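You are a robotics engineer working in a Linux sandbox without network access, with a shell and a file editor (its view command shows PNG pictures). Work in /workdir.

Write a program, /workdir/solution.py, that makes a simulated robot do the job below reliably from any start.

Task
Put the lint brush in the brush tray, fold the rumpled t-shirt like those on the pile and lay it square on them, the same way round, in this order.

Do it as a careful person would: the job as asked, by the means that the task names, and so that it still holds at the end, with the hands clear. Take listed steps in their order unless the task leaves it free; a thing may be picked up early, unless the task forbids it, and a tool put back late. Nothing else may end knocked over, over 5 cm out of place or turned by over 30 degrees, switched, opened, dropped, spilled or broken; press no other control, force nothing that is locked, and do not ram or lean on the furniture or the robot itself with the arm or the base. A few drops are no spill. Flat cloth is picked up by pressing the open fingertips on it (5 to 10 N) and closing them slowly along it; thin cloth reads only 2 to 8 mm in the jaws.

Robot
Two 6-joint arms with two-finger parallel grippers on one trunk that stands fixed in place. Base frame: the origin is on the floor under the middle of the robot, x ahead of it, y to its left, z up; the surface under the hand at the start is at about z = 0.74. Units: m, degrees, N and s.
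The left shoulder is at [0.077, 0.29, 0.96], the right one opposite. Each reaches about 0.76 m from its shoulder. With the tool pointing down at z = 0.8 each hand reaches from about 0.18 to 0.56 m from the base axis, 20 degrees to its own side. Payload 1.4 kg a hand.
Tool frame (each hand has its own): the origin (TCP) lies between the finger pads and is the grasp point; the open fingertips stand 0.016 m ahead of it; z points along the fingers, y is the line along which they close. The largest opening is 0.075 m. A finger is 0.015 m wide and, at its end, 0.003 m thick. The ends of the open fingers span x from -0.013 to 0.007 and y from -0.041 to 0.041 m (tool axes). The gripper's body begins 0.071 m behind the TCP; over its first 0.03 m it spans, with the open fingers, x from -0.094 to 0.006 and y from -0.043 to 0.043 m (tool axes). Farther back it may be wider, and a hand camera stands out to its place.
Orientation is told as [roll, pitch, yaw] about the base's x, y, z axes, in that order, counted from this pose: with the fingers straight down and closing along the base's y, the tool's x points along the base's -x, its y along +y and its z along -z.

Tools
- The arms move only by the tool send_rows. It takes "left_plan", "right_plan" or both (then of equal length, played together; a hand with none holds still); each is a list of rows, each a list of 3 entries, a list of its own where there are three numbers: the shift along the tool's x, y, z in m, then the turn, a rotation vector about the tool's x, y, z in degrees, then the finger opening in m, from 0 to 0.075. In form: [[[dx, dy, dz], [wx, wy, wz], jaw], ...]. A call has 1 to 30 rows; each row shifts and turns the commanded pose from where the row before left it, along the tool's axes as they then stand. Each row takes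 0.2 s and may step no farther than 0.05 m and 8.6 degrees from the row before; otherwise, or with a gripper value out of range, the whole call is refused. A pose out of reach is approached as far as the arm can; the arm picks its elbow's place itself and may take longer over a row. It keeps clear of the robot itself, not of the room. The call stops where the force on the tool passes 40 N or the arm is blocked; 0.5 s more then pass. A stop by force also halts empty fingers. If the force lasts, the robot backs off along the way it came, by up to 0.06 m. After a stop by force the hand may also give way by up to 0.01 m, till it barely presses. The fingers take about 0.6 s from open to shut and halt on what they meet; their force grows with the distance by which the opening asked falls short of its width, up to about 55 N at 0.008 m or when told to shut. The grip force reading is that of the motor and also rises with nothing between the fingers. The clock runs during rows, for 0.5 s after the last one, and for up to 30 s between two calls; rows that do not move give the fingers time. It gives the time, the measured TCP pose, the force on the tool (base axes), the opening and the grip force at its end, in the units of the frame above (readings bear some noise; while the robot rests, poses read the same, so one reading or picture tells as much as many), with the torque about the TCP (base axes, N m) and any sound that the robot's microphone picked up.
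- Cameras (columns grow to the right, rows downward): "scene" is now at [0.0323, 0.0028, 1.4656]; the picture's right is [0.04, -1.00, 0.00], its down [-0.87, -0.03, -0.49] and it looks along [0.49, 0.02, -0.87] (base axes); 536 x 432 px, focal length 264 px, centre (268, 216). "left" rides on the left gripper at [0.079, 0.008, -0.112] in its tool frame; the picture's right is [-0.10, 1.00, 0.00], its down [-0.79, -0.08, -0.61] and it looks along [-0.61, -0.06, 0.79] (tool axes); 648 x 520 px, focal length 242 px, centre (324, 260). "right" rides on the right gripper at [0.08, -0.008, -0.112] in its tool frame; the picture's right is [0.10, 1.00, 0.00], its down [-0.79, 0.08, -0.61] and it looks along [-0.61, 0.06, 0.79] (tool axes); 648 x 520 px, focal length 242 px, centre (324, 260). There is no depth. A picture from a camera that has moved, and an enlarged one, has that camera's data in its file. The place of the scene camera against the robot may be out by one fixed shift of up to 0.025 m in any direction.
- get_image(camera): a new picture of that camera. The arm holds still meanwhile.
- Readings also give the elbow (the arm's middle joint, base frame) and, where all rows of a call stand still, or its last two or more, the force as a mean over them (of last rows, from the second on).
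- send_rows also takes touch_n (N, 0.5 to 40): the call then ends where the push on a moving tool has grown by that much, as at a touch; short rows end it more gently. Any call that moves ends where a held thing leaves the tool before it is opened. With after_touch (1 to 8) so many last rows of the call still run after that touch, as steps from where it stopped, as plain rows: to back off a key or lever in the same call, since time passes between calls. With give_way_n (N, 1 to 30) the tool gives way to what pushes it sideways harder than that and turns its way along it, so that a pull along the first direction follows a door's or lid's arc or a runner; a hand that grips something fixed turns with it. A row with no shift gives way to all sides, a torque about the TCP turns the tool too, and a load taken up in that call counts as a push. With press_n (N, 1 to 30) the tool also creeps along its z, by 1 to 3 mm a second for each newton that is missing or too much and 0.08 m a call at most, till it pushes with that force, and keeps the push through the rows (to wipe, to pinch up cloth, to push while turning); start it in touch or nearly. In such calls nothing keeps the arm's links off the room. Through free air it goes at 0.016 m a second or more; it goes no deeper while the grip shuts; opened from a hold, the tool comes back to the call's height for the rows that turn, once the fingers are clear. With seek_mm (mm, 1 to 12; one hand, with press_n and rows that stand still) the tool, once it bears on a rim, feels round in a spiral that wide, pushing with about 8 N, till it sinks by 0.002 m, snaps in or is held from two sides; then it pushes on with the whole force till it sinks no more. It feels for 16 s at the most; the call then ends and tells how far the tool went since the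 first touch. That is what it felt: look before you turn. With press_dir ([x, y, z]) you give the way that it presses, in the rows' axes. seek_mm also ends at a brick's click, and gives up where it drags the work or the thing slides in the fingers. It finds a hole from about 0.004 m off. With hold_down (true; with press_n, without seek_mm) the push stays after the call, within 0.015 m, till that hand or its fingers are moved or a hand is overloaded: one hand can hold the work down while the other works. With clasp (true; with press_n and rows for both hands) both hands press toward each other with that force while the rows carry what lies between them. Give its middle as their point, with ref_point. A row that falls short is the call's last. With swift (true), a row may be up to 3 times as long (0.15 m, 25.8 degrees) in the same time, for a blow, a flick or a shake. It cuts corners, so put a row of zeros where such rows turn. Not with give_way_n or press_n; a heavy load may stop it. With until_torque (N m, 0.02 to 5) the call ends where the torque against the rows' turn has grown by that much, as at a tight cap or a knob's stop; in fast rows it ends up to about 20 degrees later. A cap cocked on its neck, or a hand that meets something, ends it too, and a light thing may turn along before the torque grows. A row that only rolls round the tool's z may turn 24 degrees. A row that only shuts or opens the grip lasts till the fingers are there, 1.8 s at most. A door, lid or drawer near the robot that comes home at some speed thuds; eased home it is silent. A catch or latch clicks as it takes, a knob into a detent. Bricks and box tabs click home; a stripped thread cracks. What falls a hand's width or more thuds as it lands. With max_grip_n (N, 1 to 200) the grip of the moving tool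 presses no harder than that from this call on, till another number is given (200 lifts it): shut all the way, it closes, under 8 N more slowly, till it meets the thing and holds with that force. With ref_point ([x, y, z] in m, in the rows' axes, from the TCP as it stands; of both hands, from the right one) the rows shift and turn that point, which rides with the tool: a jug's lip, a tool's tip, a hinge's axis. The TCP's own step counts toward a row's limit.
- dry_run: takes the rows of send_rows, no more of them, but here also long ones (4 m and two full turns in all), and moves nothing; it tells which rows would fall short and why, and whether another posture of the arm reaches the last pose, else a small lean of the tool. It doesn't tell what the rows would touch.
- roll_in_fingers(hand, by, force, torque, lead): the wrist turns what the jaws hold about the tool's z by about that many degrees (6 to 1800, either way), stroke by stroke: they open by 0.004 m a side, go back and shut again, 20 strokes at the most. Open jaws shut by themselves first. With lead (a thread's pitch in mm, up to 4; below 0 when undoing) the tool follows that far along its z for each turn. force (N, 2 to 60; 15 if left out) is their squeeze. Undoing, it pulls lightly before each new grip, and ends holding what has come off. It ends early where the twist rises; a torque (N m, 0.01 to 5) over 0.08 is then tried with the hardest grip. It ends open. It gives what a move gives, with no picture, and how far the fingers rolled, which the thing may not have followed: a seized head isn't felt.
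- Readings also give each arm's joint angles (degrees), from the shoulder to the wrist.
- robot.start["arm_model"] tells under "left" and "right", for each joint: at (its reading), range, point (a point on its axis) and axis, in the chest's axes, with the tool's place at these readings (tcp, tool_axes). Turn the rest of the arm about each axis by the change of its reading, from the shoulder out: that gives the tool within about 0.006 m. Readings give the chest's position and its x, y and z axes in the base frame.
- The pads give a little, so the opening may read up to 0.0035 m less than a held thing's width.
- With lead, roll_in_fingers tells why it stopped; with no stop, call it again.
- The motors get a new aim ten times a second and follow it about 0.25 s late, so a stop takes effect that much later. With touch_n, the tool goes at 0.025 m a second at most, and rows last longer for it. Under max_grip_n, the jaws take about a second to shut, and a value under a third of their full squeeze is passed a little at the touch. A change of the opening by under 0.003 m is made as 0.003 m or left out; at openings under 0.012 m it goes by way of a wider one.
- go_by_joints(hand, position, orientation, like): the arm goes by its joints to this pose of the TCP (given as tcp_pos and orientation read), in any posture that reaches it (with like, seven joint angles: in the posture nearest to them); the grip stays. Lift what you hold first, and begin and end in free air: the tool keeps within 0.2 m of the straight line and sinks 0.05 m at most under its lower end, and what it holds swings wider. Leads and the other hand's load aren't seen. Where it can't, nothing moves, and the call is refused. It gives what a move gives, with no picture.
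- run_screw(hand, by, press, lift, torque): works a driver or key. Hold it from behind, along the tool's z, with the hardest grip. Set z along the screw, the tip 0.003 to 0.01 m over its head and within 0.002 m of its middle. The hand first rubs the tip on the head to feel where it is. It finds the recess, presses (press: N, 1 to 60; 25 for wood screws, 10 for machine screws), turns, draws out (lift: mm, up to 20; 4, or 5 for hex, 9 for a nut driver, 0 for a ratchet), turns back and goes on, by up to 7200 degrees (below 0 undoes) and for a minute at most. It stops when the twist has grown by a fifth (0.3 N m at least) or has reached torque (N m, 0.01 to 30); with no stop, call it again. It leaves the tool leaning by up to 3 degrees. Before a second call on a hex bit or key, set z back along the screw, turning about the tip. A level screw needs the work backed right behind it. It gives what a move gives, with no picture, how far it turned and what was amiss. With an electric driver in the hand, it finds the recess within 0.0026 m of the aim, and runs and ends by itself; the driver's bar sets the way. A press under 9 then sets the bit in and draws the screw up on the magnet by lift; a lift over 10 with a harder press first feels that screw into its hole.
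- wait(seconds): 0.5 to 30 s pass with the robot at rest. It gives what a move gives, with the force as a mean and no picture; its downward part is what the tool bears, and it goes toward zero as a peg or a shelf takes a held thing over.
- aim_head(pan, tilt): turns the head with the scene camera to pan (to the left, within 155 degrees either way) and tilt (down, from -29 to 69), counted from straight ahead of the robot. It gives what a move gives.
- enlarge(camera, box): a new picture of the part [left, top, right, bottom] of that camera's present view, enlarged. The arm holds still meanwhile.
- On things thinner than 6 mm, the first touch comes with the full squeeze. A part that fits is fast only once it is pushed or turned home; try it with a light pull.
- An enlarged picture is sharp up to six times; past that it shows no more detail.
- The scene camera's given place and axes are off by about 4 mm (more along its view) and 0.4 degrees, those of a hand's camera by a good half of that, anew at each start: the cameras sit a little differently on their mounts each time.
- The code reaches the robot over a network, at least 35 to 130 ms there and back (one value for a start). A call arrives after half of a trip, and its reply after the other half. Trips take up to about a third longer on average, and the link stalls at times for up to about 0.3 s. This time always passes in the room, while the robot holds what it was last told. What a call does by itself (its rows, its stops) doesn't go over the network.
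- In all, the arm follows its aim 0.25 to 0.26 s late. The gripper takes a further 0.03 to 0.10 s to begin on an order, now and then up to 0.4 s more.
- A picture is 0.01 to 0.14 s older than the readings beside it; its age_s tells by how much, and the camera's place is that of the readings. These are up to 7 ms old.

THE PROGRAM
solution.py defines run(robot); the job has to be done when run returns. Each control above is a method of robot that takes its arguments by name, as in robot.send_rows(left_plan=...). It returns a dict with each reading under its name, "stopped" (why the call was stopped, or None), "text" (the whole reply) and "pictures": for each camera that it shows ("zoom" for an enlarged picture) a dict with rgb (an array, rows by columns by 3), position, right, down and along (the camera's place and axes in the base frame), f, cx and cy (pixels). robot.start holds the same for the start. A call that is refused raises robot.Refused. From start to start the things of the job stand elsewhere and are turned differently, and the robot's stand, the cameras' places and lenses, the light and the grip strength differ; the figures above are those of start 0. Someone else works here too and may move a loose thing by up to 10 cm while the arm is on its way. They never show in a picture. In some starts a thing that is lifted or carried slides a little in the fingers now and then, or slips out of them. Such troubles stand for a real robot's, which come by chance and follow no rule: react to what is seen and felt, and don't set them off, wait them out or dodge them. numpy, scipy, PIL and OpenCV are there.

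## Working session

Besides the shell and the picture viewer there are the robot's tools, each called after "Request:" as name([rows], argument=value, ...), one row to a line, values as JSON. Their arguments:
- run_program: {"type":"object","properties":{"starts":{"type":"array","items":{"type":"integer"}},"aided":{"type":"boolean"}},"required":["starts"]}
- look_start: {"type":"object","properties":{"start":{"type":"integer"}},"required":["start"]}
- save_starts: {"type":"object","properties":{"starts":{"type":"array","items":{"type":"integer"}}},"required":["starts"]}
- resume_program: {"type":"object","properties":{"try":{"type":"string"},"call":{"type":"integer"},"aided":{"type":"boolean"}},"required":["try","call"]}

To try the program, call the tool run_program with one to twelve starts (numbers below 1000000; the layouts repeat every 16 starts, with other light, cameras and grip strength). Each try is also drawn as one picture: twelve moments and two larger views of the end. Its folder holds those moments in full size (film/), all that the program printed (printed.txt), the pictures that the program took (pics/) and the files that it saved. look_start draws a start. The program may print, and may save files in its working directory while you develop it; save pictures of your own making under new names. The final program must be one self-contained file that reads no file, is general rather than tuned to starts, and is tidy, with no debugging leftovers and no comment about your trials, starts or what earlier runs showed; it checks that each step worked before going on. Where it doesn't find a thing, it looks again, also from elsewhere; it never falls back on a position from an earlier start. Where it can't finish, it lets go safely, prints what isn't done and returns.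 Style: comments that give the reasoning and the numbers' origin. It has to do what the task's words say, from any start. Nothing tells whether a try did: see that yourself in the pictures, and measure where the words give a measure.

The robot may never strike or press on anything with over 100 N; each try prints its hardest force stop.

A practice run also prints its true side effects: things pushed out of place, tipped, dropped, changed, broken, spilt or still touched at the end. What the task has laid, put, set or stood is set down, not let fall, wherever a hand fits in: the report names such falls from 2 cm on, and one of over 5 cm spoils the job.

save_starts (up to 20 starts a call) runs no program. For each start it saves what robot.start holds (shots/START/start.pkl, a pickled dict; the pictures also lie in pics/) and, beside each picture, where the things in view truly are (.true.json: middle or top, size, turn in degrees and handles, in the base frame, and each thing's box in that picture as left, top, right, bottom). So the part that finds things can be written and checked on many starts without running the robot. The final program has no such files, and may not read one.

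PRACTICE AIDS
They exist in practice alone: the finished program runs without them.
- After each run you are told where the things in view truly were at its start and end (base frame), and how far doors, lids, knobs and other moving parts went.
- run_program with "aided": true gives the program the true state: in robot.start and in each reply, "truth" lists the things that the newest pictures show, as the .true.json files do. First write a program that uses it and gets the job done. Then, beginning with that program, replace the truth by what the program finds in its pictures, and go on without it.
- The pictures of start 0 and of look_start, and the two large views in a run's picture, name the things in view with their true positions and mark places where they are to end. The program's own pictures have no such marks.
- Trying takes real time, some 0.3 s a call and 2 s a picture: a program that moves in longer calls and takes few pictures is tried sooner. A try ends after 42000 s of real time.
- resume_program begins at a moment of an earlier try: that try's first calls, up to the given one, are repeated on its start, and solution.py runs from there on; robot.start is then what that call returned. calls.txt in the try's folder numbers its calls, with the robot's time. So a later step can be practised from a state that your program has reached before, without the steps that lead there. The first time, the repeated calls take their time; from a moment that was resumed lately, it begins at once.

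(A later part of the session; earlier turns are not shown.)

```bash
cd /workdir/dev; cat brush.py shape.py
```

```text
from motion import *

GRIP_BACK = 0.047
HANDLE = 0.011
RELAY, RELAY_YAW = np.array([0.338, 0.206]), -5.0


def brush_attitude(body, hand, spot, yaw):
    """Fingers across the handle. The right hand takes it leaned, as it has to be at the far tray, so the brush lands nearly flat."""
    reach = body.reach[hand]
    turns = sorted((yaw, yaw + 180), key=lambda turn: abs(wrap(turn)))
    options = [attitude(turns[0], lean, turns[0] + 90) for lean in (22, 26, 30) if hand == "right"]
    options += [attitude(turn, lean, reach.toward(spot)) for turn in turns for lean in range(0, 57, 2)]
    for R in options:
        if min(reach.slack(spot, R), reach.slack(spot + 0.04 * UP, R)) > 0.012:
            return R
    raise Trouble("the brush is out of reach")


def grip_brush(body, hand, middle, yaw, on_cloth):
    """Grip the handle just behind the head. Returns the gripped point of its axis, the brush's bearing and the tool's attitude."""
    spot = at(middle - GRIP_BACK * heading(yaw), TABLE)
    R = brush_attitude(body, hand, spot, yaw)
    high = 0.06 if spot[1] > 0.19 else 0.1
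    body.must({hand: [(spot + [0.02, 0, 0.17], R, OPEN), (spot + high * UP, R, OPEN)]})
    near = body.glance(hand, middle, TABLE + BRUSH_TOP, 0.16)
    pad = find_pad(near)
    body.robot.log('pad', hand, middle.round(3), round(yaw), pad)
    if pad:
        # A pad that looks too long lies higher than the table: on the shirt or on the pile.
        eye = near.pic["position"][2]
        top = eye - (eye - near.z) * PAD_LENGTH / pad[2]
        top = np.clip(top, near.z, near.z + 0.045) if on_cloth else near.z
        yaw += wrap(pad[1] - yaw, 180)
        seen = near.lift(pad[0], top) - PAD_TO_MIDDLE * heading(yaw)
        if np.linalg.norm(seen - middle) > 0.045 + top - near.z:
            raise Trouble("the brush has been moved")
        spot = at(seen - GRIP_BACK * heading(yaw), top - BRUSH_TOP)
        R = brush_attitude(body, hand, spot, yaw)
    tip = spot + HANDLE * UP + 0.008 * R[:, 2] + 0.014 * abs(R[2, 1]) * UP
    # Along the fingers' own line the handle stays between them, whatever its true height.
    above = tip - 0.04 * R[:, 2]
    body.must({hand: (above, R, 0.058)}, step=0.03)
    body.settle({hand: above}, tries=1)
    body.play(body.tracks({hand: [(body.aim[hand][0] + 0.034 * R[:, 2], None, None)]}, 0.012))
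    body.press_shut([hand], 5 if on_cloth else 2, 0.04)
    if not 0.015 < body.width(hand) < 0.04 or body.now[hand + "_gripper_force"] < 8:
        raise Trouble("the fingers missed the brush's handle")
    return spot + HANDLE * UP, yaw, R, tip


def carry_brush(body, hand, way, step):
    body.must({hand: way}, step=step)
    if body.width(hand) < 0.012:
        raise Trouble("the brush slipped out of the fingers")


def let_go_brush(body, hand):
    p, R = body.aim[hand]
    body.jaws([hand], [0.042])
    body.go({hand: [(p - 0.045 * R[:, 2] + 0.02 * UP, R, None), (p - 0.1 * R[:, 2] + 0.06 * UP, R, None)]}, step=[0.02, 0.045])


def pass_brush_on(body, middle, yaw, on_cloth):
    """The left hand lays the brush where the right hand, which alone reaches the tray, can take it."""
    hold, yaw, R, tip = grip_brush(body, "left", middle, yaw, on_cloth)
    turn = wrap(RELAY_YAW - yaw, 180)
    R2 = attitude(RELAY_YAW)
    goal = at(RELAY - GRIP_BACK * heading(yaw + turn), TABLE + 0.004)
    carry_brush(body, "left", [(at(goal, tip[2] + 0.025), R2, None), (goal, R2, None)], [0.03, 0.012])
    let_go_brush(body, "left")
    body.park(["left"])


def tray_pose(body, tray, hold, yaw, R, tip):
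    """Tool pose that lays the held brush along the tray's middle, rolled as little as the reach allows."""
    centre, tray_yaw = tray[:2]
    for roll in sorted(range(-20, 51, 2), key=abs):
        for head in (tray_yaw, tray_yaw + 180):
            out = head + 90 if heading(head + 90) @ (centre - body.reach["right"].base) > 0 else head - 90
            out += 0.4 * wrap(body.reach["right"].toward(centre) - out)
            turn = tilt(roll, out) @ spin(np.radians(head - yaw) * UP)
            # A rolled head touches the tray's floor with its edge, 0.024 m from the axis.
            goal = at(centre - (GRIP_BACK + 0.006) * heading(head), TABLE + 0.006 + HANDLE + 0.02 * abs(np.sin(np.radians(roll)))) + turn @ (tip - hold)
            R2 = turn @ R
            if min(body.reach["right"].slack(goal + rise * UP, R2) for rise in (0, 0.035)) > 0.012:
                return goal, R2
    raise Trouble("the tray is out of reach")


def tray_offset(body, tray):
    """How far the right hand's camera sees the tray to the side of where the scene camera put it."""
    centre, yaw = tray[:2]
    near = body.glance("right", centre, TABLE + TRAY_RIM * 0.7, 0.2)
    side = heading(wrap(yaw + 90, 180))
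    # Only the picture above the fingertips is free of the gripper.
    free = near.seen & (project(near.pic, np.dstack([near.xy, np.full(near.seen.shape, near.z)]))[..., 1] < project(near.pic, body.pose("right")[0])[1] - 10)
    along, across = (near.xy - centre) @ heading(yaw), (near.xy - centre) @ side
    band = free & (np.abs(along) < 0.1) & (np.abs(across) < 0.095) & ~near.blue
    dull = opened(band & (near.light < 0.7 * np.percentile(near.light[band], 90)), 0.004)
    if dull.sum() < 500:
        return np.zeros(2)
    # The held brush hides the far rim; the near one is 0.056 m from the middle.
    shift = np.percentile(across[dull], 1) + 0.056
    body.robot.log('tray', round(shift, 3), dull.sum())
    return side * shift if abs(shift) < 0.03 else np.zeros(2)


def put_in_tray(body, middle, yaw, on_cloth):
    body.must({"right": (np.array([0.32, -0.1, 0.935]), attitude(20), None)})
    hold, yaw, R, tip = grip_brush(body, "right", middle, yaw, on_cloth)
    tray = find_tray(body.look())
    if tray is None:
        raise Trouble("the tray is not to be seen")
    goal, R2 = tray_pose(body, tray, hold, yaw, R, tip)
    # Low over the rumpled shirt (0.05 m high), so that a brush that slips doesn't fall far.
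    half = R @ spin(Rotation.from_matrix(R.T @ R2).as_rotvec() / 2)
    carry_brush(body, "right", [(at(tip, 0.83), R, None), (np.array([0.47, -0.06, 0.835]), half, None),
                                (at(goal - [0.07, 0, 0], 0.825), R2, None), (goal + 0.035 * UP, R2, None)], [0.025, 0.04, 0.04, 0.025])
    goal = goal + at(tray_offset(body, tray), 0)
    body.play(body.tracks({"right": [(goal + 0.025 * UP + body.aim["right"][0] - body.pose("right")[0], R2, None)]}, 0.015))
    body.settle({"right": goal + 0.025 * UP}, tries=1)
    body.play(body.tracks({"right": [(body.aim["right"][0] - 0.027 * UP, None, None)]}, 0.009))
    let_go_brush(body, "right")
    body.park(["right"])


def in_tray(brush, tray):
    """Both ends of the brush (0.185 x 0.048 m) lie within the tray's floor (0.25 x 0.1 m)."""
    ends = brush[0] + np.outer([-0.093, 0.093], heading(brush[1])) - tray[0]
    return np.all(np.abs(ends @ heading(tray[1])) < 0.123) and np.all(np.abs(ends @ heading(tray[1] + 90)) < [0.04, 0.027])


def stow_brush(body):
    missed = False
    for attempt in range(8):
        plan = body.look()
        brush, tray = find_brush(plan), find_tray(plan)
        body.robot.log('brush', brush, tray)
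        try:
            if not brush or not tray:
                raise Trouble("the brush or its tray is not to be seen")
            if in_tray(brush, tray):
                return
            grip = at(brush[0] - GRIP_BACK * heading(brush[1]), TABLE)
            on_cloth = plan.blue[np.linalg.norm(plan.xy - grip[:2], axis=-1) < 0.04].mean() > 0.35
            relayed = np.linalg.norm(brush[0] - RELAY) < 0.04 and abs(wrap(brush[1] - RELAY_YAW, 180)) < 20 and not missed
            missed = False
            if grip[1] > 0.17 and not relayed:
                pass_brush_on(body, *brush, on_cloth)
            else:
                missed = True
                put_in_tray(body, *brush, on_cloth)
        except Trouble as trouble:
            print("Brush:", trouble)
            body.give_up_hold()
    raise Trouble("the brush is not in its tray")
from brush import *

PILE_TOP = TABLE + 0.04
X, Y = np.array([1.0, 0.0]), np.array([0.0, 1.0])


def outline(plan, mask):
    contours, _ = cv2.findContours(mask.astype(np.uint8), cv2.RETR_EXTERNAL, cv2.CHAIN_APPROX_NONE)
    c = max(contours, key=len)[:, 0]
    return plan.xy[c[:, 1], c[:, 0]]


def find_pile(plan):
    parts = blobs(opened(filled(plan.blue), 0.008), 0.04)
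    def fullness(blob):
        _, _, a, b = box_of(plan.xy[blob])
        return blob.sum() * Plan.CELL ** 2 / (a * b)
    return max(parts, key=fullness)


def shirt_mask(plan, pile):
    return filled(blobs(opened(closed(plan.blue, 0.002) & ~grown(pile, 0.006), 0.004), 0.02)[0])


def find_collar(edge, toward):
    """The two collar points: ends of the hull's side that spans the neck hollow."""
    hull = np.sort(cv2.convexHull(np.round(edge * 1000).astype(np.int32), returnPoints=False)[:, 0])
    centre = edge.mean(0)
    best = None
    for i, j in zip(hull, np.roll(hull, -1)):
        a, b = edge[i], edge[j]
        span = np.linalg.norm(b - a)
        if not 0.12 < span < 0.21:
            continue
        out = unit([b[1] - a[1], a[0] - b[0]])
        out *= np.sign(out @ (a - centre))
        between = edge[i:j] if i < j else np.r_[edge[i:], edge[:j]]
        depth = ((a - between) @ out).max()
        if 0.008 < depth < 0.05 and out @ toward > 0.7 and (best is None or out @ toward > best[0]):
            best = out @ toward, a, b, out
    return best and best[1:]


def ends_of_line(plan, mask, point, direction):
    s = np.arange(-0.8, 0.8, 0.001)
    pts = point + s[:, None] * direction
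    rc = np.round(plan.cell(pts)).astype(int)
    ok = (rc >= 0).all(1) & (rc < mask.shape).all(1)
    inside = pts[ok][mask[rc[ok, 0], rc[ok, 1]]]
    return inside[0], inside[-1]


def fit_line(points):
    vx, vy, x, y = cv2.fitLine(points.astype(np.float32) * 1000, cv2.DIST_HUBER, 2, 0.01, 0.01)[:, 0]
    return np.array([x, y]) / 1000, np.array([vx, vy], float)


def walk(edge, start, end):
    """The outline from one of its points to another, the short way round."""
    n = len(edge)
    step = 1 if (end - start) % n < n / 2 else -1
    return edge[(start + step * np.arange((step * (end - start)) % n + 1)) % n]


def peaks(edge, reach=12):
    """How far each point of the outline stands out from the chord between its neighbours."""
    before, after = np.roll(edge, reach, 0), np.roll(edge, -reach, 0)
    chord = after - before
    normal = np.c_[chord[:, 1], -chord[:, 0]] / np.maximum(np.linalg.norm(chord, axis=1), 1e-6)[:, None]
    normal *= np.sign(np.sum(normal * (edge - edge.mean(0))))
    return np.sum((edge - before) * normal, 1)


def side_line(plan, mask, ys, end):
    point, axis = fit_line(np.array([ends_of_line(plan, mask, y * Y, X)[end] for y in ys]))
    return point, axis * np.sign(axis[1])


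class FarSide:
    """The far side of a shirt that lies across the table with its hem at the left."""

    def __init__(self, plan, mask):
        self.edge = edge = outline(plan, mask)
        self.corner = edge[np.argmax(edge @ [0.8, 1])]
        self.point, self.axis = side_line(plan, mask, self.corner[1] - np.linspace(0.04, 0.32, 25), 1)
        self.across = np.array([self.axis[1], -self.axis[0]])
        inward, up = (self.point - edge) @ self.across, (self.corner - edge) @ self.axis
        tip = int(np.argmax(0.5 * up - inward))
        sharp = peaks(edge)
        collar = int(np.argmax(np.where((inward > 0.11) & (inward < 0.23) & (up > 0.5), sharp + 0.1 * up - 0.02 * inward, -1)))
        self.top = walk(edge, collar, tip)
        self.tip, self.collar = edge[tip], edge[collar]
        self.sharp, self.inward, self.length = sharp[collar], inward[collar], up[collar]

    def shoulder(self, inward):
        """The point of the shoulder's edge that lies so far inside the side seam."""
        return self.top[np.argmin(np.abs((self.point - self.top) @ self.across - inward))]


def sight(plan, near, guess, pile=None, nearest=0.18):
    """The shift that carries the scene camera's plan onto a hand camera's plan of the same cloth."""
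    rgb = cv2.GaussianBlur(near.rgb.astype(np.float32), (0, 0), 0.8) + 4
    colour, grey = np.log(rgb[..., 2] / rgb[..., 0]), rgb.mean(-1)
    table = near.seen & (near.xy[..., 0] - guess[0] > nearest)
    cloth = colour > np.mean(np.percentile(colour[table], [6, 94]))
    finger = ~cloth & (grey < 0.42 * np.percentile(grey[table & ~cloth], 90))
    middle = near.xy.mean((0, 1))
    weight = np.exp(-0.5 * np.sum((near.xy - middle) ** 2, -1) / 0.06 ** 2) * ~grown(opened(finger, 0.002) | ~table, 0.004)
    for z in (TABLE, PILE_TOP) if pile else ():
        weight *= ~pile.covers(near.lift(near.xy, z) - guess, 0.012)
    n = 20
    row, col = np.round(plan.cell(near.origin - guess)).astype(int)
    pad = 200
    known = np.pad(plan.blue, pad)[pad + row - n:pad + row + cloth.shape[0] + n, pad + col - n:pad + col + cloth.shape[1] + n]
    wrong = cv2.matchTemplate(known.astype(np.float32), (weight * (1 - 2 * cloth)).astype(np.float32), cv2.TM_CCORR) + np.sum(weight * cloth)
    shifts = near.origin - plan.origin + Plan.CELL * (np.moveaxis(np.mgrid[-n:n + 1, -n:n + 1], 0, -1) + [row, col])
    cost = wrong * Plan.CELL ** 2 + 0.4 * np.sum((shifts - guess) ** 2, -1)
    best = np.unravel_index(np.argmin(cost), cost.shape)
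    return shifts[best], wrong[best] / weight.sum()


class Pile:
    def __init__(self, plan):
        self.mask = find_pile(plan)
        self.edge = plan.lift(outline(plan, self.mask), PILE_TOP - 0.008)
        self.middle, self.yaw, self.length, self.width = box_of(self.edge)
        self.print = find_print(plan, self.mask, PILE_TOP)

    def seen_at(self, plan):
        """Its outline as it is drawn in a plan for another height."""
        eye = plan.pic["position"]
        return eye[:2] + (self.edge - eye[:2]) * (eye[2] - plan.z) / (eye[2] - PILE_TOP + 0.008)

    def covers(self, xy, margin=0.0):
        rel = xy - self.middle
        return (np.abs(rel @ heading(self.yaw)) < self.length / 2 + margin) & (np.abs(rel @ heading(self.yaw + 90)) < self.width / 2 + margin)


def find_print(plan, region, z):
    """Middle and bearing of the white lettering on a shirt's chest, if it shows within the region."""
    inner = ~grown(~region, 0.016)
    around = cv2.medianBlur(np.clip(100 * plan.blueness + 100, 0, 255).astype(np.uint8), 31) / 100 - 1
    light = cv2.medianBlur(np.clip(200 * plan.light, 0, 255).astype(np.uint8), 31) / 200
    white = inner & (plan.blueness < 0.72 * around) & (plan.light > 1.2 * light)
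    for word in blobs(grown(white, 0.014), 0.0015)[:1]:
        points = plan.lift(plan.xy[word & white], z)
        middle, yaw, length, width = box_of(points)
        if length > 0.025:
            return middle, bearing(np.linalg.svd(points - points.mean(0), full_matrices=False)[2][0]), length
    return None
```

```bash
cd /workdir/dev; cat cloth.py fold.py
```

```text
from shape import *

LENGTH, BODY, WIDTH = 0.677, 0.5, 0.286
FLAP = (BODY - WIDTH) / 2


def take(body, plan, pile, grips, surface=TABLE, force=6, corners=False):
    """Each hand checks its spot with its own camera, then pinches."""
    todo, spots, openings = list(grips), {}, {}
    for attempt in range(3):
        over = {}
        for h in todo:
            R = body.level(h, np.maximum(grips[h].xy - grips[h].sweep + body.offset(), [0.228, -1]), grips[h], surface)
            xy, opening = grips[h].spot(body.offset(), R)
            over[h] = xy, R, opening
        if attempt:
            body.must({h: (at(xy, surface + 0.05), R, opening) for h, (xy, R, opening) in over.items()})
        else:
            body.hover(over, surface + 0.05)
        for h in todo:
            shift, wrong = sight(plan, body.glance(h, over[h][0], plan.z), body.offset(), pile)
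            body.robot.log('sight', h, grips[h].xy.round(3), shift.round(3), round(wrong, 3))
            if not attempt and not corners and wrong < 0.04 and over[h][1][2, 2] < -0.93:
                body.shifts.append(shift)
            if wrong > 0.08:
                shift = body.offset()
            if len(body.shifts) > 4 and not corners:
                shift = body.offset() + np.clip(shift - body.offset(), -0.008, 0.008)
            grips[h].shift = shift
            spots[h], openings[h] = grips[h].spot(shift, over[h][1])
        if not body.pinch({h: spots[h] for h in todo}, surface, force + 2 * attempt, openings, {h: grips[h].rest(spots[h]) for h in todo}):
            body.robot.log('pinched nothing: on the pile')
            grips[min(todo, key=lambda h: spots[h][1])].xy += 0.014 * Y
            continue
        for h in todo:
            grips[h].got = (body.touch[h][:2] - grips[h].shift - grips[h].edge) @ grips[h].inward
            body.robot.log('pinched', h, 'deep', round(grips[h].got, 4), 'of', round((grips[h].xy - grips[h].edge) @ grips[h].inward, 4), 'width', body.width(h))
        todo = [h for h in todo if not (grips[h].least if attempt < 2 else 0.001) < body.width(h) < 0.025]
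        for h in todo:
            grips[h].deepen()
        if not todo:
            return {h: xy + grips[h].sweep for h, xy in spots.items()}
    raise Trouble("the fingers got no cloth")


class Line:
    """The shirt held along y between both hands, as on a clothes line."""

    def __init__(self, body, span, yaws, left=0.412):
        self.body, self.span, self.yaws, self.left = body, span, yaws, left

    def move(self, path, step=0.04, rest=0, **how):
        """path: x, z and how much shorter than the taut span the line is there."""
        ways = {h: [] for h in HANDS}
        for x, z, ease, *drift in path:
            left = self.left + sum(drift)
            pitch = np.clip(220 * (z - 0.95), 0, 75) - np.clip(200 * (0.34 - x), 0, 20)
            for h, y in (("left", left), ("right", left - self.span + ease)):
                ways[h].append((np.array([x, y, z]), tilt(pitch, 0) @ attitude(self.yaws[h]), None))
        self.last = path[-1]
        self.body.must(ways, step=step, rest=rest, **how)

    def measured(self):
        return self.body.pose("left")[0][1] - self.body.pose("right")[0][1]

    def tighten(self, lag):
        """Draw the hands apart till the cloth holds them back by this much more than the joints' friction does."""
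        free = self.span - self.measured()
        for _ in range(7):
            self.span += 0.02
            self.move([self.last], step=0.02, rest=1)
            held = self.span - self.measured() - free
            self.body.robot.log('span', round(self.span, 3), round(free, 3), round(held, 3))
            if held > lag - 0.004:
                break
        self.span += lag - held


def lay(body, line, lag=0.018, near=0.254, out=0.75, mid=0.72, top=1.32):
    line.move([(0.52, top - 0.05, 0.03), (0.52, top, 0)], rest=1)
    line.tighten(lag)
    drift = 0.426 - line.left
    body.robot.get_image(camera="scene")
    line.move([(0.5, top + 0.01, 0), (out - 0.045, top - 0.02, 0), (out, 1.235, 0), (mid, 1.13, 0.005), (near + 0.09, 0.85, lag, drift - 0.006), (near, 0.785, lag + 0.015, drift), (near, 0.752, lag + 0.02, drift)],
              step=[0.02, 0.047, 0.047, 0.047, 0.04, 0.03, 0.02])
    body.release({"left": 0.008 * Y, "right": -0.008 * Y})
    body.park()


def spread(body, pile, from_tip=0.19, inset=0.012, hem_in=0.06, band_yaw=125, **how):
    plan = body.look()
    plan = Plan(plan.pic, TABLE + 0.025, plan.area)
    mask = shirt_mask(plan, pile.mask)
    edge = outline(plan, mask)
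    tip = edge[np.argmax(edge @ [0.6, 1])]
    shoulder = ends_of_line(plan, mask, tip - from_tip * Y, X)[1] - inset * X
    for attempt in range(3):
        spot = shoulder + body.offset() - 0.015 * attempt * X
        R = attitude(band_yaw)
        body.hover({"right": (spot, R, 0.055)}, TABLE + 0.06)
        body.glance("right", spot)
        body.pinch({"right": spot}, force=4)
        if 0.001 < body.width("right") < 0.025:
            break
    else:
        raise Trouble("the fingers got no cloth")
    body.must({"right": [(at(shoulder + [0.02, 0.0], 0.83), None, None), (np.array([0.6, -0.13, 0.87]), attitude(band_yaw * 0.8), None)]})
    plan = body.look()
    mask = shirt_mask(plan, pile.mask)
    edge = outline(plan, mask)
    corner = edge[np.argmax(edge @ [-1, 1])]
    hem = ends_of_line(plan, mask, corner - hem_in * Y, X)[0]
    take(body, plan, pile, {"left": Grip(hem, X, 50, 0.008, 0.05, dip=3)})
    line = Line(body, 0.55, {"left": -20, "right": -75 if band_yaw < 60 else 10})
    body.must({"left": (np.array([0.38, 0.3, 0.95]), attitude(15), None), "right": (np.array([0.56, -0.14, 0.97]), attitude(line.yaws["right"]), None)})
    lay(body, line, **how)


def turn_over(body, pile, plan, right_yaw=15, line_yaws=(-20, 50), from_collar=0.083, from_corner=0.072, **how):
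    mask = shirt_mask(plan, pile.mask)
    side = FarSide(plan, mask)
    if side.sharp > 0.009 and 0.13 < side.inward < 0.225:
        shoulder = side.top[np.argmin(np.abs(np.linalg.norm(side.top - side.collar, axis=1) - from_collar))]
    else:
        shoulder = side.shoulder(0.174 - from_collar)
    hem = ends_of_line(plan, mask, side.corner - from_corner * side.across, side.axis)[1]
    turned = bearing(side.across)
    body.robot.log('turn', 'area', round(mask.sum() * Plan.CELL ** 2, 4), side.collar, *np.round([side.sharp, side.inward, side.length, turned], 3), hem, shoulder)
    take(body, plan, pile, {"left": Grip(hem, -side.axis, min(turned, 0) - 14, 0.033, 0.07, dip=4, sweep=0.013, least=0.0029), "right": Grip(shoulder, side.axis, turned + right_yaw, 0.009, 0.046)})
    line = Line(body, min(np.linalg.norm(hem - shoulder) - 0.06, 0.6), dict(zip(HANDS, line_yaws)), 0.406)
    line.move([(0.53, 0.93, 0.01)])
    lay(body, line, **how)


def strip_of(plan, mask):
    edge = outline(plan, mask)
    low, high = np.percentile(edge[:, 1], [1, 99])
    ys = np.linspace(low + 0.05, high - 0.04, 25)
    (near, a), (far, b) = side_line(plan, mask, ys, 0), side_line(plan, mask, ys, 1)
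    axis = unit(a + b)
    return edge, (near, a), (far, b), axis, np.array([axis[1], -axis[0]])


class Lay:
    """Measures of the shirt as it was laid down: hem at the left, near side folded in."""

    def __init__(self, plan, pile):
        self.plan, mask = plan, shirt_mask(plan, pile.mask)
        self.side = side = FarSide(plan, mask)
        low, high = np.percentile(side.edge[:, 1], [1, 99])
        self.point, self.axis = side_line(plan, mask, np.linspace(low + 0.06, high - 0.05, 25), 0)
        self.across = np.array([self.axis[1], -self.axis[0]])
        collar = find_collar(side.edge, -self.axis)
        self.collar = collar and (collar[0] + collar[1]) / 2
        inner = ~grown(~mask, 0.012)
        self.face_up = find_print(plan, mask, TABLE) is not None
        light = np.log(plan.light)
        creases = cv2.GaussianBlur(light, (0, 0), 1.5) - cv2.GaussianBlur(light, (0, 0), 5)
        back = ~grown(~mask, 0.025) & ((plan.xy - self.point) @ self.across > 0.15) & (plan.xy[..., 1] > 0.1)
        self.measures = dict(area=mask.sum() * Plan.CELL ** 2, skew=bearing(side.axis) - bearing(self.axis), wide=(side.corner - self.point) @ self.across,
                             collar=(self.collar - self.point) @ self.across if collar else 0, sleeve=(side.tip - side.point) @ side.across, rough=creases[back].std(), turned=bearing(self.axis) - 90, white=np.sum(inner & ~plan.blue))

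    def neat(self):
        limits = dict(area=(0.225, 0.3), skew=(-7, 9), wide=(0.3, 0.42), collar=(0.095, 0.17), sleeve=(0.055, 0.15), rough=(0, 0.025))
        return all(low <= self.measures[name] <= high for name, (low, high) in limits.items())
from cloth import *


def fold_far(body, pile, lay, hem_width=0.275, grip_out=0.178, short=0.03, end_lean=28, rise=0.7):
    edge = lay.side.edge
    neck = (lay.collar - lay.point) @ lay.across
    # The fold runs from the shoulder, as far from the collar's middle as the near fold is, to the hem.
    point = lay.collar + (np.clip(neck + 0.136, 0.266, 0.278) - neck) * lay.across
    axis = unit(lay.point + ((lay.side.corner - lay.point) @ lay.axis) * lay.axis + hem_width * lay.across - point)
    across = np.array([axis[1], -axis[0]])
    corner = edge[np.argmax(edge @ (across + axis))]
    top = walk(edge, int(np.argmax(edge @ (across - 0.5 * axis))), int(np.argmax(edge @ -axis)))
    top = top[np.linalg.norm(top - top[0], axis=1) > 0.025]
    sleeve = top[np.argmin(np.abs((top - point) @ across - grip_out))]
    body.robot.log('far', point.round(3), round(bearing(axis), 1), 'neck', round(neck, 3), 'corner', corner, sleeve)
    turned = min(bearing(lay.side.across), 3)
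    grips = {"left": Grip(corner - 0.008 * across, heading(turned - 108), turned - 18, 0.008, 0.045),
             "right": Grip(sleeve, heading(turned + 120), turned + 30, 0.008, 0.044)}
    spots = take(body, lay.plan, pile, grips)
    beyond = {h: (g.xy - point) @ across - {"left": 0.0, "right": 0.032}[h] for h, g in grips.items()}

    def place(h, part, z, more=0.0):
        """part: 1 at the grip, 0 over the fold, -1 at the mirrored grip."""
        lean = np.interp(part, [-1, 1], [end_lean, 20])
        yaw = grips[h].yaw * np.clip(part, -0.4, 1)
        return at(spots[h] + ((part - 1) * beyond[h] - more) * across + (part - 1) * 0.009 * (h == "right") * axis, TABLE + z), tilt(lean, 0) @ attitude(yaw), None

    body.must({h: [place(h, 0.55, 0.02 + 0.6 * rise * b), place(h, 0, 0.015 + rise * b), place(h, -0.5, 0.02 + 0.5 * rise * b), place(h, -1, 0.04, -short)] for h, b in beyond.items()}, step=0.025)
    now = body.look()
    fold, direction = side_line(now, shirt_mask(now, pile.mask), np.linspace(0.0, 0.26, 20), 1)
    wide = {h: (fold + direction * ((g.xy - fold) @ axis) - point) @ across for h, g in grips.items()}
    body.robot.log('held', {h: round(w, 4) for h, w in wide.items()})
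    more = {h: np.clip(2 * (w - {"left": 0.0, "right": 0.018}[h]), 0.0, 0.045) - short for h, w in wide.items()}
    body.must({h: [place(h, -1, 0.03, more[h] - 0.004), place(h, -1, 0.012, more[h])] for h in HANDS}, step=0.015)
    body.release({h: -0.015 * across for h in HANDS})
    body.park()


class Pair:
    """Both hands on the two corners at the right end of the cloth."""

    def __init__(self, body, plan, pile, strip, deep, thick, least, gathered):
        edge, near, far, axis, across = strip
        turned = bearing(across)
        grips = {}
        for h, side, angle in zip(HANDS, (near, far), (35, 148)):
            inward = heading(turned + angle)
            rim = edge[np.abs((edge - side[0]) @ across) < 0.04]
            corner = plan.lift(rim[rim @ inward < (rim @ inward).min() + 0.003].mean(0), TABLE + (thick if h == "right" else 0.005))
            corner = corner + 0.005 * axis
            corner = corner + max(pile.edge[:, 1].max() + 0.036 - corner[1], 0) * Y
            grips[h] = Grip(corner, inward, turned + angle - 90, deep, 2 * deep + 0.016, dip=4, lean=20 * (h == "left" and corner[1] < -0.17), sweep=0.008, least=least)
        take(body, plan, pile, {"left": grips["left"]}, corners=True)
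        body.must({"left": (None, attitude(-55, 48, -105), None)})
        take(body, plan, pile, {"right": grips["right"]}, corners=True)
        self.body, self.lead = body, {h: np.zeros(3) for h in HANDS}
        left, right = (body.touch[h][:2] - grips[h].shift for h in HANDS)
        self.middle = (left + right) / 2
        self.span, self.skew = (right - left) @ across - gathered, (left - right) @ axis
        self.error = {"left": grips["left"].shift, "right": grips["right"].shift + (gathered + 0.012) * heading(turned + 20)}
        body.robot.log('pair', left, right, self.span, self.skew, self.error)

    def move(self, stops, step, exact=False):
        """stops: middle, height, bearing from the left hand to the right one, how far the end is turned up and over, and the two attitudes."""
        ways = {h: [] for h in HANDS}
        for xy, z, turn, over, *attitudes in stops:
            half = (at(self.span * heading(turn), 0) + self.skew * at(heading(over)[0] * heading(turn - 90), heading(over)[1])) / 2
            for h, side, angles in zip(HANDS, (-1, 1), attitudes):
                ways[h].append((at(xy, z) + side * half + at(self.error[h], 0) + self.lead[h], attitude(*angles), None))
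        body = self.body
        for attempt in range(4):
            if body.go(ways, step=step):
                break
            if body.now["stopped"] or attempt == 3:
                raise Trouble(body.now["stopped"] or "the arms are in each other's way")
            # The left hand came too near the right upper arm: duck under it and go on to the stops that lie ahead.
            here, points = body.aim["left"][0], [p for p, _, _ in ways["left"]]
            ahead = int(np.argmin(np.linalg.norm(points - here, axis=1)))
            ahead += ahead + 1 < len(points) and (here - points[ahead]) @ (points[ahead + 1] - points[ahead]) > 0
            ways = {h: [(body.aim[h][0] + duck, None, None)] + ways[h][ahead:] for h, duck in zip(HANDS, ([0.006, 0, -0.02], [0.012, 0, 0]))}
        if exact:
            # The taut cloth may hold the hands short of the span; that part of their lag is left alone.
            goals = {h: ways[h][-1][0] - self.lead[h] for h in HANDS}
            line = goals["right"] - goals["left"]
            short = unit(line) * max((line - body.pose("right")[0] + body.pose("left")[0]) @ unit(line), 0) / 2
            body.settle({"left": goals["left"] + short, "right": goals["right"] - short}, tries=2)
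            self.lead = {h: 0.7 * (body.aim[h][0] - goals[h]) for h in HANDS}


def hem_end(plan):
    """Where the hem's far half lies, which the arms don't hide while they hold the shoulders."""
    points = plan.xy[opened(plan.blue, 0.004) & (plan.xy[..., 1] > -0.05)]
    x = points[np.argmax(points @ [1, 1]), 0]
    y = points[np.abs(points[:, 0] - x + 0.04) < 0.01, 1].max()
    return np.array([points[np.abs(points[:, 1] - y + 0.04) < 0.01, 0].max(), y])


def fold_collar(body, pile, end=0.2, size=0.38, height=0.1):
    plan = body.look()
    mask = shirt_mask(plan, pile.mask)
    edge, near, far = strip_of(plan, mask)[:3]
    axis, turned = near[1], bearing(near[1]) - 90
    hem = ends_of_line(plan, mask, (near[0] + far[0]) / 2, axis)[1]
    pair = Pair(body, plan, pile, (edge, near, far, axis, heading(turned)), 0.017, 0.012, 0.002, 0.002)
    length, tips = (hem - pair.middle) @ axis - 0.01, pair.middle @ axis - (edge @ axis).min() + 0.01
    body.robot.log('strip', round(turned, 1), 'length', length, 'tips', tips)
    beyond_hem = 2 * (size - tips) - length + 0.025

    pair.skew += 0.01
    start = pair.middle

    def go(stops, step, exact=False):
        pair.move([(start + (y - start[1]) * heading(turned + 90), TABLE + z, turned, *rest) for y, z, *rest in stops], step, exact)

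    turn = max(end - beyond_hem - length + 0.07, -0.4)
    go([(pair.middle[1] - 0.03, 0.11, 30, (-55, 50, -95), (58, 5, 20)), (turn, 0.2, 50, (-55, 64, -80), (58, 10, 0))], 0.03, True)
    moved = hem_end(body.look()) - hem_end(plan)
    end = np.clip(hem[1] + moved[1] + beyond_hem, end - 0.05, end + 0.05)
    drift = np.clip(moved @ heading(turned), -0.04, 0.02) - 0.006
    near_x = (start + (end - start[1]) * axis)[0] - pair.span / 2 + body.offset()[0]
    drift = max(drift, 0.238 - near_x)
    lean = np.interp(near_x + drift, [0.24, 0.28], [0, 16])
    start, turned = start + (turn - start[1]) * axis, turned - np.degrees(drift / (end - turn))
    body.robot.log('top', round(turn, 3), 'end', round(end, 3), beyond_hem, 'drift', drift)
    go([(turn + 0.1, 0.165, 90, (-50, 55, -78), (58, 5, 0)), (turn + 0.21, height + 0.015, 135, (-25, 40, -68), (55, 5, 20))], 0.03)
    pair.error["left"] = (pair.error["left"] + body.offset()) / 2
    go([(-0.07, height, 150, (35, 28, -60), (45, 8, 30))], 0.03, True)
    pair.error["left"] = body.offset()
    go([(0.0, height, 160, (52, 22, -50), (5, 12, 35)), (end - 0.07, height, 160, (78 - lean, lean + 2, -45), (-50, 25, 45))], 0.03)
    go([(end - 0.003, 0.04, 180, (82 - lean, lean, -45), (-55, 30, 50))], 0.02, True)
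    body.play(body.tracks({h: [(body.aim[h][0] - 0.024 * UP, None, None)] for h in HANDS}, 0.013))
    body.release({"left": 0.024 * heading(turned + 150), "right": 0.028 * heading(turned + 35)})
    body.park()


def find_tail(plan, pile, shape, guess):
    """Where the middle of the packet's collar end lies on the pile. shape: its outline from that point, lying square."""
    free = plan.seen & ((plan.xy[..., 0] > 0.5) | (plan.xy[..., 0] > 0.44) & (plan.xy[..., 1] < pile.middle[1] - 0.09))
    bare = free & ~plan.blue & (plan.light > 0.3)
    packet = free & plan.blue & ~grown(plan.drawn(pile.seen_at(plan)), 0.004)
    votes = (bare.astype(np.float32) - packet) * Plan.CELL ** 2

    def misfit(shift):
        # The hands hold the other end, 0.33 m away, so a shift to the side is a turn about them.
        turn = np.degrees(shift[1] / 0.33)
        return votes[plan.drawn(guess + shift + shape @ np.array([heading(turn), heading(turn + 90)]))].sum() + 0.08 * shift @ shift

    return guess + min(np.mgrid[-0.032:0.033:0.004, -0.06:0.061:0.003].reshape(2, -1).T, key=misfit)


def error_at_pile(body, plan, pile):
    """What the right hand has to add to the scene camera's places at the pile's near right corner, where it will set the packet down."""
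    spot = pile.middle - [pile.length / 2 - 0.04, pile.width / 2 - 0.025] + body.offset()
    body.must({"right": [(at(spot + 0.03 * X, 0.92), attitude(-32), OPEN), (at(spot, PILE_TOP + 0.05), None, None)]}, step=0.03)
    z = PILE_TOP - 0.008
    shift, wrong = sight(Plan(plan.pic, z, (0.1, *plan.area[1:])), body.glance("right", spot, z), body.offset(), nearest=0.158)
    body.robot.log('at pile', shift, wrong)
    body.must({"right": [(at(spot + 0.03 * X, 0.88), None, None), (at(spot + 0.08 * X, 0.94), None, None)]})
    return shift if wrong < 0.08 else body.offset()


def stack(body, pile):
    plan = body.look()
    plan = Plan(plan.pic, TABLE + 0.012, plan.area)
    mask = shirt_mask(plan, pile.mask)
    edge, near, far, axis, across = strip_of(plan, mask)
    up = edge @ axis
    centre, tail = (np.mean([ends_of_line(plan, mask, s * axis, across) for s in part], axis=(0, 1))
                    for part in (up.min() + np.linspace(0.04, 0.1, 7), up.max() - np.linspace(0.055, 0.085, 7)))
    centre = centre - 0.003 * across
    collar = find_collar(edge, axis)
    tail = (tail + (collar[0] + collar[1]) / 2) / 2 if collar else tail
    axis = unit(tail - centre)
    across = np.array([axis[1], -axis[0]])
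    strip = edge, near, far, axis, across
    shape = (edge - tail) @ np.c_[axis, -across]
    shape[:, 0] -= shape[:, 0].max()
    at_pile = error_at_pile(body, plan, pile)
    pair = Pair(body, plan, pile, strip, 0.023, 0.025, 0.003, 0.008)
    up, aside = (edge - pair.middle) @ axis, (pair.middle - centre) @ across
    body.robot.log('packet', round(bearing(across), 1), 'wide', (far[0] - near[0]) @ across, np.ptp(edge @ across), 'up', up.min(), up.max(), 'aside', aside)
    end = pile.middle - (up.min() + up.max()) / 2 * X + [0.004, 0.003]
    body.robot.log('end', end, pile.middle)
    last = wrap(pile.yaw, 180) - 90

    def go(stops, step, exact=False):
        pair.move([(end + [x, y] + aside * heading(turn), z, turn, 0, *attitudes) for x, y, z, turn, *attitudes in stops], step, exact)

    go([(pair.middle[0] - end[0], pair.middle[1] - end[1] - 0.05, 0.83, 0, (-55, 48, -100), (55, 5, 0)), (0.195, 0.13, 0.85, 0, (-55, 50, -85), (52, 12, 0))], 0.03)
    pair.error["right"] = (pair.error["right"] + at_pile) / 2
    go([(0.203, 0.045, 0.858, -9, (-62, 56, -75), (45, 12, 0)), (0.18, -0.015, 0.866, -26, (-72, 60, -78), (28, 8, -20)), (0.133, -0.048, 0.874, -45, (-85, 60, -82), (8, 5, -30))], 0.03)
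    body.look((0.3, 0.8, -0.62, 0.1))
    pair.error["right"] = at_pile
    go([(0.097, -0.058, 0.878, -66, (-102, 56, -90), (-12, 0, 0)), (0.069, -0.036, 0.878, -84, (-120, 46, -102), (-28, 0, 0))], 0.022)
    body.look((0.3, 0.8, -0.62, 0.1))
    go([(0.058, -0.008, 0.87, last + 1, (-130, 42, -112), (-32, 0, 0)), (0.028, 0, 0.82, last, (-134, 38, -128), (-32, 0, 0))], 0.015, True)
    now = body.look((0.3, 0.8, -0.62, 0.1))
    astray = find_tail(Plan(now.pic, PILE_TOP + 0.003, (0.42, 0.64, -0.62, -0.18)), pile, shape, pile.middle + 0.205 * X)[1] - pile.middle[1]
    turn = np.clip(-1.1 * astray / 0.33, -0.13, 0.13)
    ahead = (turn * pair.span - pair.skew) / 2
    end[0] = max(end[0], 0.21 - pair.error["left"][0] + ahead, 0.195 - at_pile[0] - ahead)
    body.robot.log('astray', astray, end)
    go([(0, 0, 0.812, last + np.degrees(turn), (-136, 36, -135), (-32, 0, 0))], 0.012, True)
    body.play(body.tracks({h: [(body.aim[h][0] - 0.016 * UP, None, None)] for h in HANDS}, 0.013))
    body.release({"left": 0.02 * heading(100), "right": 0.02 * heading(-125)})
    body.go({"left": (np.array([0.3, -0.08, 0.95]), attitude(-80), None), "right": (np.array([0.25, -0.54, 0.96]), attitude(-30), None)})
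    body.park()
```

```bash
cd /workdir/dev; cat dbg.py raw.sh st.py fin.py fs.py bs.py; ./raw.sh 061_start36 '^pair' 'STOP' 260 | tail -40
```

```text
import sys,time,pickle,json,numpy as np
class Spy:
    """logs every call to log.txt"""
    def __init__(s,robot):
        s._r=robot;s.Refused=robot.Refused;s.start=dict(robot.start);s.n=0;s.t0=time.time();s.truth=robot.start.get('truth')
        s.f=open('log.txt','w',buffering=1)
        if 'arm_model' not in s.start: s.start['arm_model']=pickle.load(open('/workdir/shots/0/start.pkl','rb'))['arm_model']
        s.body=None
    def log(s,*a): print(*a,file=s.f)
    def state(s,body,tag): state(body,tag)
    def shirt(s):
        for t in s.truth or []:
            if t['name']=='cleanroom t-shirt': return t
    def __getattr__(s,name):
        fn=getattr(s._r,name)
        def call(**kw):
            r=fn(**kw);s.n+=1
            if r.get('truth'): s.truth=r['truth']
            o={k:(len(v) if 'plan' in k else v) for k,v in kw.items()}
            s.log(f'#{s.n} {name} {o} t={r.get("clock")} real={time.time()-s.t0:.0f}',*(['STOP',r['stopped']] if r.get('stopped') else []),*[f'!!{k}: {v}' for k,v in r.items() if 'reach' in k or 'sound' in k or 'short' in k])
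            if name=='send_rows':
                for h in('left','right'):
                    if h+'_plan' in kw: s.log('     ',h[0],r[h+'_tcp_pos'],r[h+'_orientation'],'F',r[h+'_wrist_force'],'w',r[h+'_width'],'g',r[h+'_gripper_force'])
            if name in('enlarge','get_image') and kw['camera']=='scene' and r.get('truth') and s.shirt():
                t=s.shirt();s.log('      shirt',t.get('own_corners'),'neck',t.get('neck'),'open',t.get('lies_open'),'top',t.get('top_z'));s.log('      things-corners',t.get('corners'),t.get('centre'))
            if name=='enlarge' and r.get('truth'): s.log('      things',[(t['name'][:10],t.get('centre') or t.get('top'),t.get('yaw'),t.get('tilt'),t.get('size')) for t in r['truth'] if t['name']!='cleanroom t-shirt'])
            return r
        return call
def which(robot):
    import os
    return int(os.getcwd().split('start')[-1].split('_')[0])
def state(body,tag):
    pickle.dump(dict(aim=body.aim,jaw=body.jaw,view=body.view,shifts=body.shifts,pile=getattr(body,"pile",None),n=body.robot.n),open(f'state_{tag}.pkl','wb'));body.robot.log('== state',tag,'after call',body.robot.n)
def restore(body,path):
    d=pickle.load(open(path,'rb'));body.aim=d['aim'];body.jaw=d['jaw'];body.view=d["view"];body.shifts=d.get("shifts",[np.array([0,.003])]*3);body.pile=d["pile"]
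#!/bin/bash
grep -vE '^      shirt' /workdir/runs/$1/log.txt | sed -n "/$2/,/$3/p" | sed -E 's/(\.[0-9]{3})[0-9]+/\1/g; s/ t=[0-9.None]+ real=[0-9]+//; s/send_rows //; s/.press_dir[^]]*\]//; s/_plan//g; s/, \(.brush tray.*//; s/, /,/g; s/array//g; s/; the commanded.*//'"; s/'//g" | tr -s ' ' | awk '/^ [lr] /{printf "%s",$0;next}{printf "\n%s",$0}' | cut -c1-${4:-260}
"""st.py out cols res run tags [starts]: top view of the first zoom picture after each named state"""
import sys,glob,re,os
from top import *
from mont import mont
out,cols,res,run,tags=sys.argv[1:6];starts=sys.argv[6:];ims=[];lab=[]
for d in sorted(glob.glob(f'runs/{run}_start*'),key=lambda d:int(d.split('start')[-1])):
    s=d.split('start')[-1]
    if starts and s not in starts: continue
    txt=open(d+'/log.txt').read();z=sorted(glob.glob(d+'/pics/*zoom.png'))
    for tag in tags.split(','):
        m=re.search(r'== state '+tag+r'\b',txt)
        k=len(re.findall(r'#\d+ enlarge',txt[:m.start()])) if m else 999
        if k>=len(z):
            continue
        p=loadpic(z[k]);p['position']=p['position']+[.004,.001,-.013]
        yr=(-.6,-.1) if tag=='done' else (float(os.environ.get('Y0',-.3)),.5)
        ims.append(top(p,z=.79 if tag=='done' else .745,res=float(res),xr=(.15,float(os.environ.get('X1',.76))),yr=yr));lab.append(f'{s} {tag}')
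mont(ims,out,int(cols),1,lab)
"""fin.py cols res run_start... : top view of the last zoom with the true outline of the top pile shirt (yellow) and +-2.5 cm (thin)"""
import sys,glob,re,pickle
from top import *
from mont import mont
from shape import *
cols,res=int(sys.argv[1]),float(sys.argv[2]);ims=[];lab=[]
for pat in sys.argv[3:]:
  pat,_,k=pat.partition(':')
  for d in sorted(glob.glob('/workdir/runs/'+pat),key=lambda d:(d.split('_start')[0],int(d.split('start')[-1]))):
    z=sorted(glob.glob(d+'/pics/*zoom.png'),key=lambda f:int(f.split('/')[-1].split('_')[0]));p=loadpic(z[int(k or -1)]);p['position']=p['position']+np.array([.004,.001,-.013])
    st=sorted(glob.glob(d+'/state_*.pkl'));pile=pickle.load(open(st[0],'rb'))['pile'] if st else None
    area=(.13,.62,-.6,-.19);Plan.CELL=res;pl=Plan(p,.785,area);im=np.clip(255*(pl.rgb[...,::-1]/255.)**.75,0,255).astype(np.uint8).copy()
    if pile is not None:
        a,b=heading(pile.yaw),heading(pile.yaw+90)
        for m,c in((0,(0,255,255)),(.025,(0,0,255)),(-.025,(0,0,255))):
            q=np.array([pl.cell(pile.middle+s*(pile.length/2+m)*a+t*(pile.width/2+m)*b)[::-1] for s,t in((1,1),(1,-1),(-1,-1),(-1,1))])
            cv2.polylines(im,[np.round(q).astype(np.int32)],True,c,1)
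    ims.append(im);lab.append(d.split('/')[-1])
mont(ims,'/workdir/view/a.png',cols,1,lab)
"""fs.py pattern: summary of the stacking"""
import sys,glob,re,pickle;sys.path.insert(0,'/workdir/dev')
from fold import *
for pat in sys.argv[1:]:
  for d in sorted(glob.glob('/workdir/runs/'+pat)):
    t=open(d+'/log.txt').read()
    if 'state done' not in t: continue
    st=pickle.load(open(d+'/state_done.pkl','rb'));off=np.median(st['shifts'],axis=0);s=t.split('state packet')[1]
    mm=lambda x:' '.join(str(round(1000*float(v))) for v in re.findall(r'-?\d+\.\d*(?:e-\d+)?',str(x)))
    g=lambda k:re.search('^'+k+' (.*)',s,re.M).group(1)
    c=np.array(eval(re.findall(r'corners (\[\[.*\]\])',s)[-1]))
    print(d[-2:],'off',mm(off),'| pair',mm(g('pair')).split(' ',4)[4],'| atpile',mm(g('at pile')),'| pk',g('packet')[:4],mm(g('packet')[4:]),'| end',mm(g('astray')),'| w',mm(re.findall(r'width (\S+)',s)),'| corners',mm(c[:,:2].tolist()),'top',re.findall(r' top (\S+)',s)[-1])
"""bs.py pattern... : where the brush ended in the tray's frame"""
import sys,glob,re,numpy as np
for pat in sys.argv[1:]:
  for d in sorted(glob.glob('/workdir/runs/'+pat),key=lambda d:(d.split('_start')[0],int(d.split('start')[-1]))):
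    try: t=open(d+'/log.txt').read()
    except: continue
    t=t.split('== state brush')[0];T=[eval(x) for x in re.findall(r'things (\[.*)',t)]
    T=[x for x in T if x and x[0][0]=='lint brush' and x[1][0]=='brush tray']
    if not T or '\nbrush' not in t: continue
    b0,t0=T[0][:2];b,tr=T[-1][:2];a=np.radians(tr[2]);u=np.array([np.cos(a),np.sin(a)]);r=np.subtract(b[1],tr[1])[:2]
    w=[m for m in re.findall(r"'press_n'.*\n.* w (\S+)",t)];F=[m[:40] for m in re.findall(r'STOP stopped in row \d+ (.*)',t)]
    print(d.split('/')[-1],'b0',b0[1][:2],int(b0[2]),'tray',tr[1][:2],int(tr[2]),'moved' if np.linalg.norm(np.subtract(t0[1],tr[1]))>.006 else '','| al %.3f ac %.3f z %.3f tilt %d dyaw %d'%(r@u,r@[-u[1],u[0]],b[1][2],b[3],(b[2]-tr[2]+90)%180-90),*[x[:5] for x in w],*F)

pair [ 0.294 -0.175] [ 0.500 -0.148] 0.204 -0.020 {left: ([-0.006 ,-0.023]),right: ([ 0.009,-0.002])}
strip 1.7 length 0.622 tips 0.055
#159 {left: 11,right: 11} l [0.294,-0.411,0.954] [-100.3,-68.8,20.5] F [-6.6,16.0,1.7] w 0.003 g 29.7 r [0.508,-0.401,0.955] [-9.9,-4.8,58.4] F [-5.7,1.4,-4.5] w 0.004 g 31.0
#160 {left: 1,right: 1} l [0.295,-0.413,0.944] [-99.6,-68.8,19.8] F [-3.9,10.9,2.5] w 0.003 g 29.9 r [0.508,-0.399,0.955] [-9.9,-4.8,58.5] F [-1.4,-0.6,-0.9] w 0.004 g 30.7
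#161 {right: 1} r [0.510,-0.398,0.955] [-10.4,-5.0,58.6] F [5.9,-1.3,1.3] w 0.004 g 30.4
#162 enlarge {camera: scene,box: [111,141,459,311]}
 things-corners [[0.49,0.146,0.751],[0.24,0.123,0.752],[0.318,-0.453,0.936],[0.479,-0.471,0.928]] [0.396,-0.203,0.796]
 things [(lint brush,[0.743,-0.316,0.756],-106.0,0,[0.185,0.048,0.025])
top -0.4 end 0.205 0.050 drift 0.006
#163 {left: 12,right: 12} !!left hand out of reach,approached as far as the arm can: row 6 (row 6: the arm would meet the other arm; short by 0.006 m and 2.0 degrees) l [0.288,-0.340,0.913] [-42.4,-53.5,-29.6] F [3.4,-6.9,-3.0] w 0.003 g 29.2 r [0.511,-0.321,0
#164 {left: 10,right: 10} !!right hand out of reach,approached as far as the arm can: row 5 (row 5: joint 4 at its end (1 is at the shoulder); short by 0.009 m and 0.0 degrees) l [0.310,-0.315,0.933] [-38.6,-52.5,-29.9] F [0.6,1.1,-1.4] w 0.003 g 29.7 r [0.534
#165 {left: 11,right: 11} !!right hand out of reach,approached as far as the arm can: row 8 (row 8: the arm would meet the other arm; short by 0.008 m and 1.0 degrees) l [0.304,-0.315,0.913] [-36.7,-50.1,-32.3] F [7.0,-12.9,-1.2] w 0.003 g 29.5 r [0.504,-0.279
#166 {left: 5,right: 5} !!right hand out of reach,approached as far as the arm can: row 2 (row 2: the arm would meet the other arm; short by 0.009 m and 1.0 degrees) l [0.309,-0.318,0.913] [-37.3,-50.1,-32.0] F [-3.6,7.0,-0.3] w 0.003 g 29.9 r [0.514,-0.268,0.
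#167 {left: 7,right: 7} l [0.335,-0.356,0.842] [-39.7,-52.4,-29.9] F [-8.2,16.2,3.4] w 0.003 g 29.9 r [0.520,-0.264,0.800] [-6.3,-3.5,57.4] F [-0.9,0.3,13.3] w 0.004 g 31.0
#168 {left: 1,right: 1} !!left hand out of reach,approached as far as the arm can: row 1 (row 1: the arm is stretched; short by 0.0 m and 4.0 degrees) l [0.336,-0.358,0.844] [-40.2,-52.9,-29.4] F [1.1,-0.4,0.4] w 0.044 g 0.1 r [0.535,-0.272,0.803] [-10.5,-3.9,
#169 {left: 4,right: 4} l [0.332,-0.348,0.870] [-57.3,-62.8,-14.6] F [4.9,-11.1,-3.3] w 0.044 g 0.1 r [0.513,-0.269,0.915] [-6.6,-4.2,57.4] F [5.4,0.6,-1.0] w 0.044 g 0.1
#170 {right: 16} r [0.183,-0.478,0.998] [-1.0,-9.9,-50.2] F [2.7,-2.0,3.1] w 0.074 g 0.1
#171 {left: 19} l [0.193,0.337,0.995] [0.4,-15.6,0.0] F [2.6,0.5,2.5] w 0.072 g 0.1
#172 aim_head {pan: -3,tilt: 57}
#173 get_image {camera: scene}
 things-corners [[0.486,0.145,0.751],[0.239,0.099,0.752],[0.305,-0.373,0.799],[0.577,-0.294,0.779]] [0.417,-0.187,0.773]
#174 enlarge {camera: scene,box: [111,141,459,311]}
 things-corners [[0.486,0.145,0.751],[0.239,0.099,0.752],[0.305,-0.373,0.799],[0.577,-0.294,0.779]] [0.417,-0.187,0.773]
 things [(lint brush,[0.743,-0.316,0.756],-106.0,0,[0.185,0.048,0.025])
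#175 enlarge {camera: scene,box: [300,187,445,306]}
 things-corners [[0.486,0.145,0.751],[0.239,0.099,0.752],[0.305,-0.373,0.799],[0.577,-0.294,0.779]] [0.417,-0.187,0.773]
 things [(lint brush,[0.743,-0.316,0.756],-106.0,0,[0.185,0.048,0.025])
```

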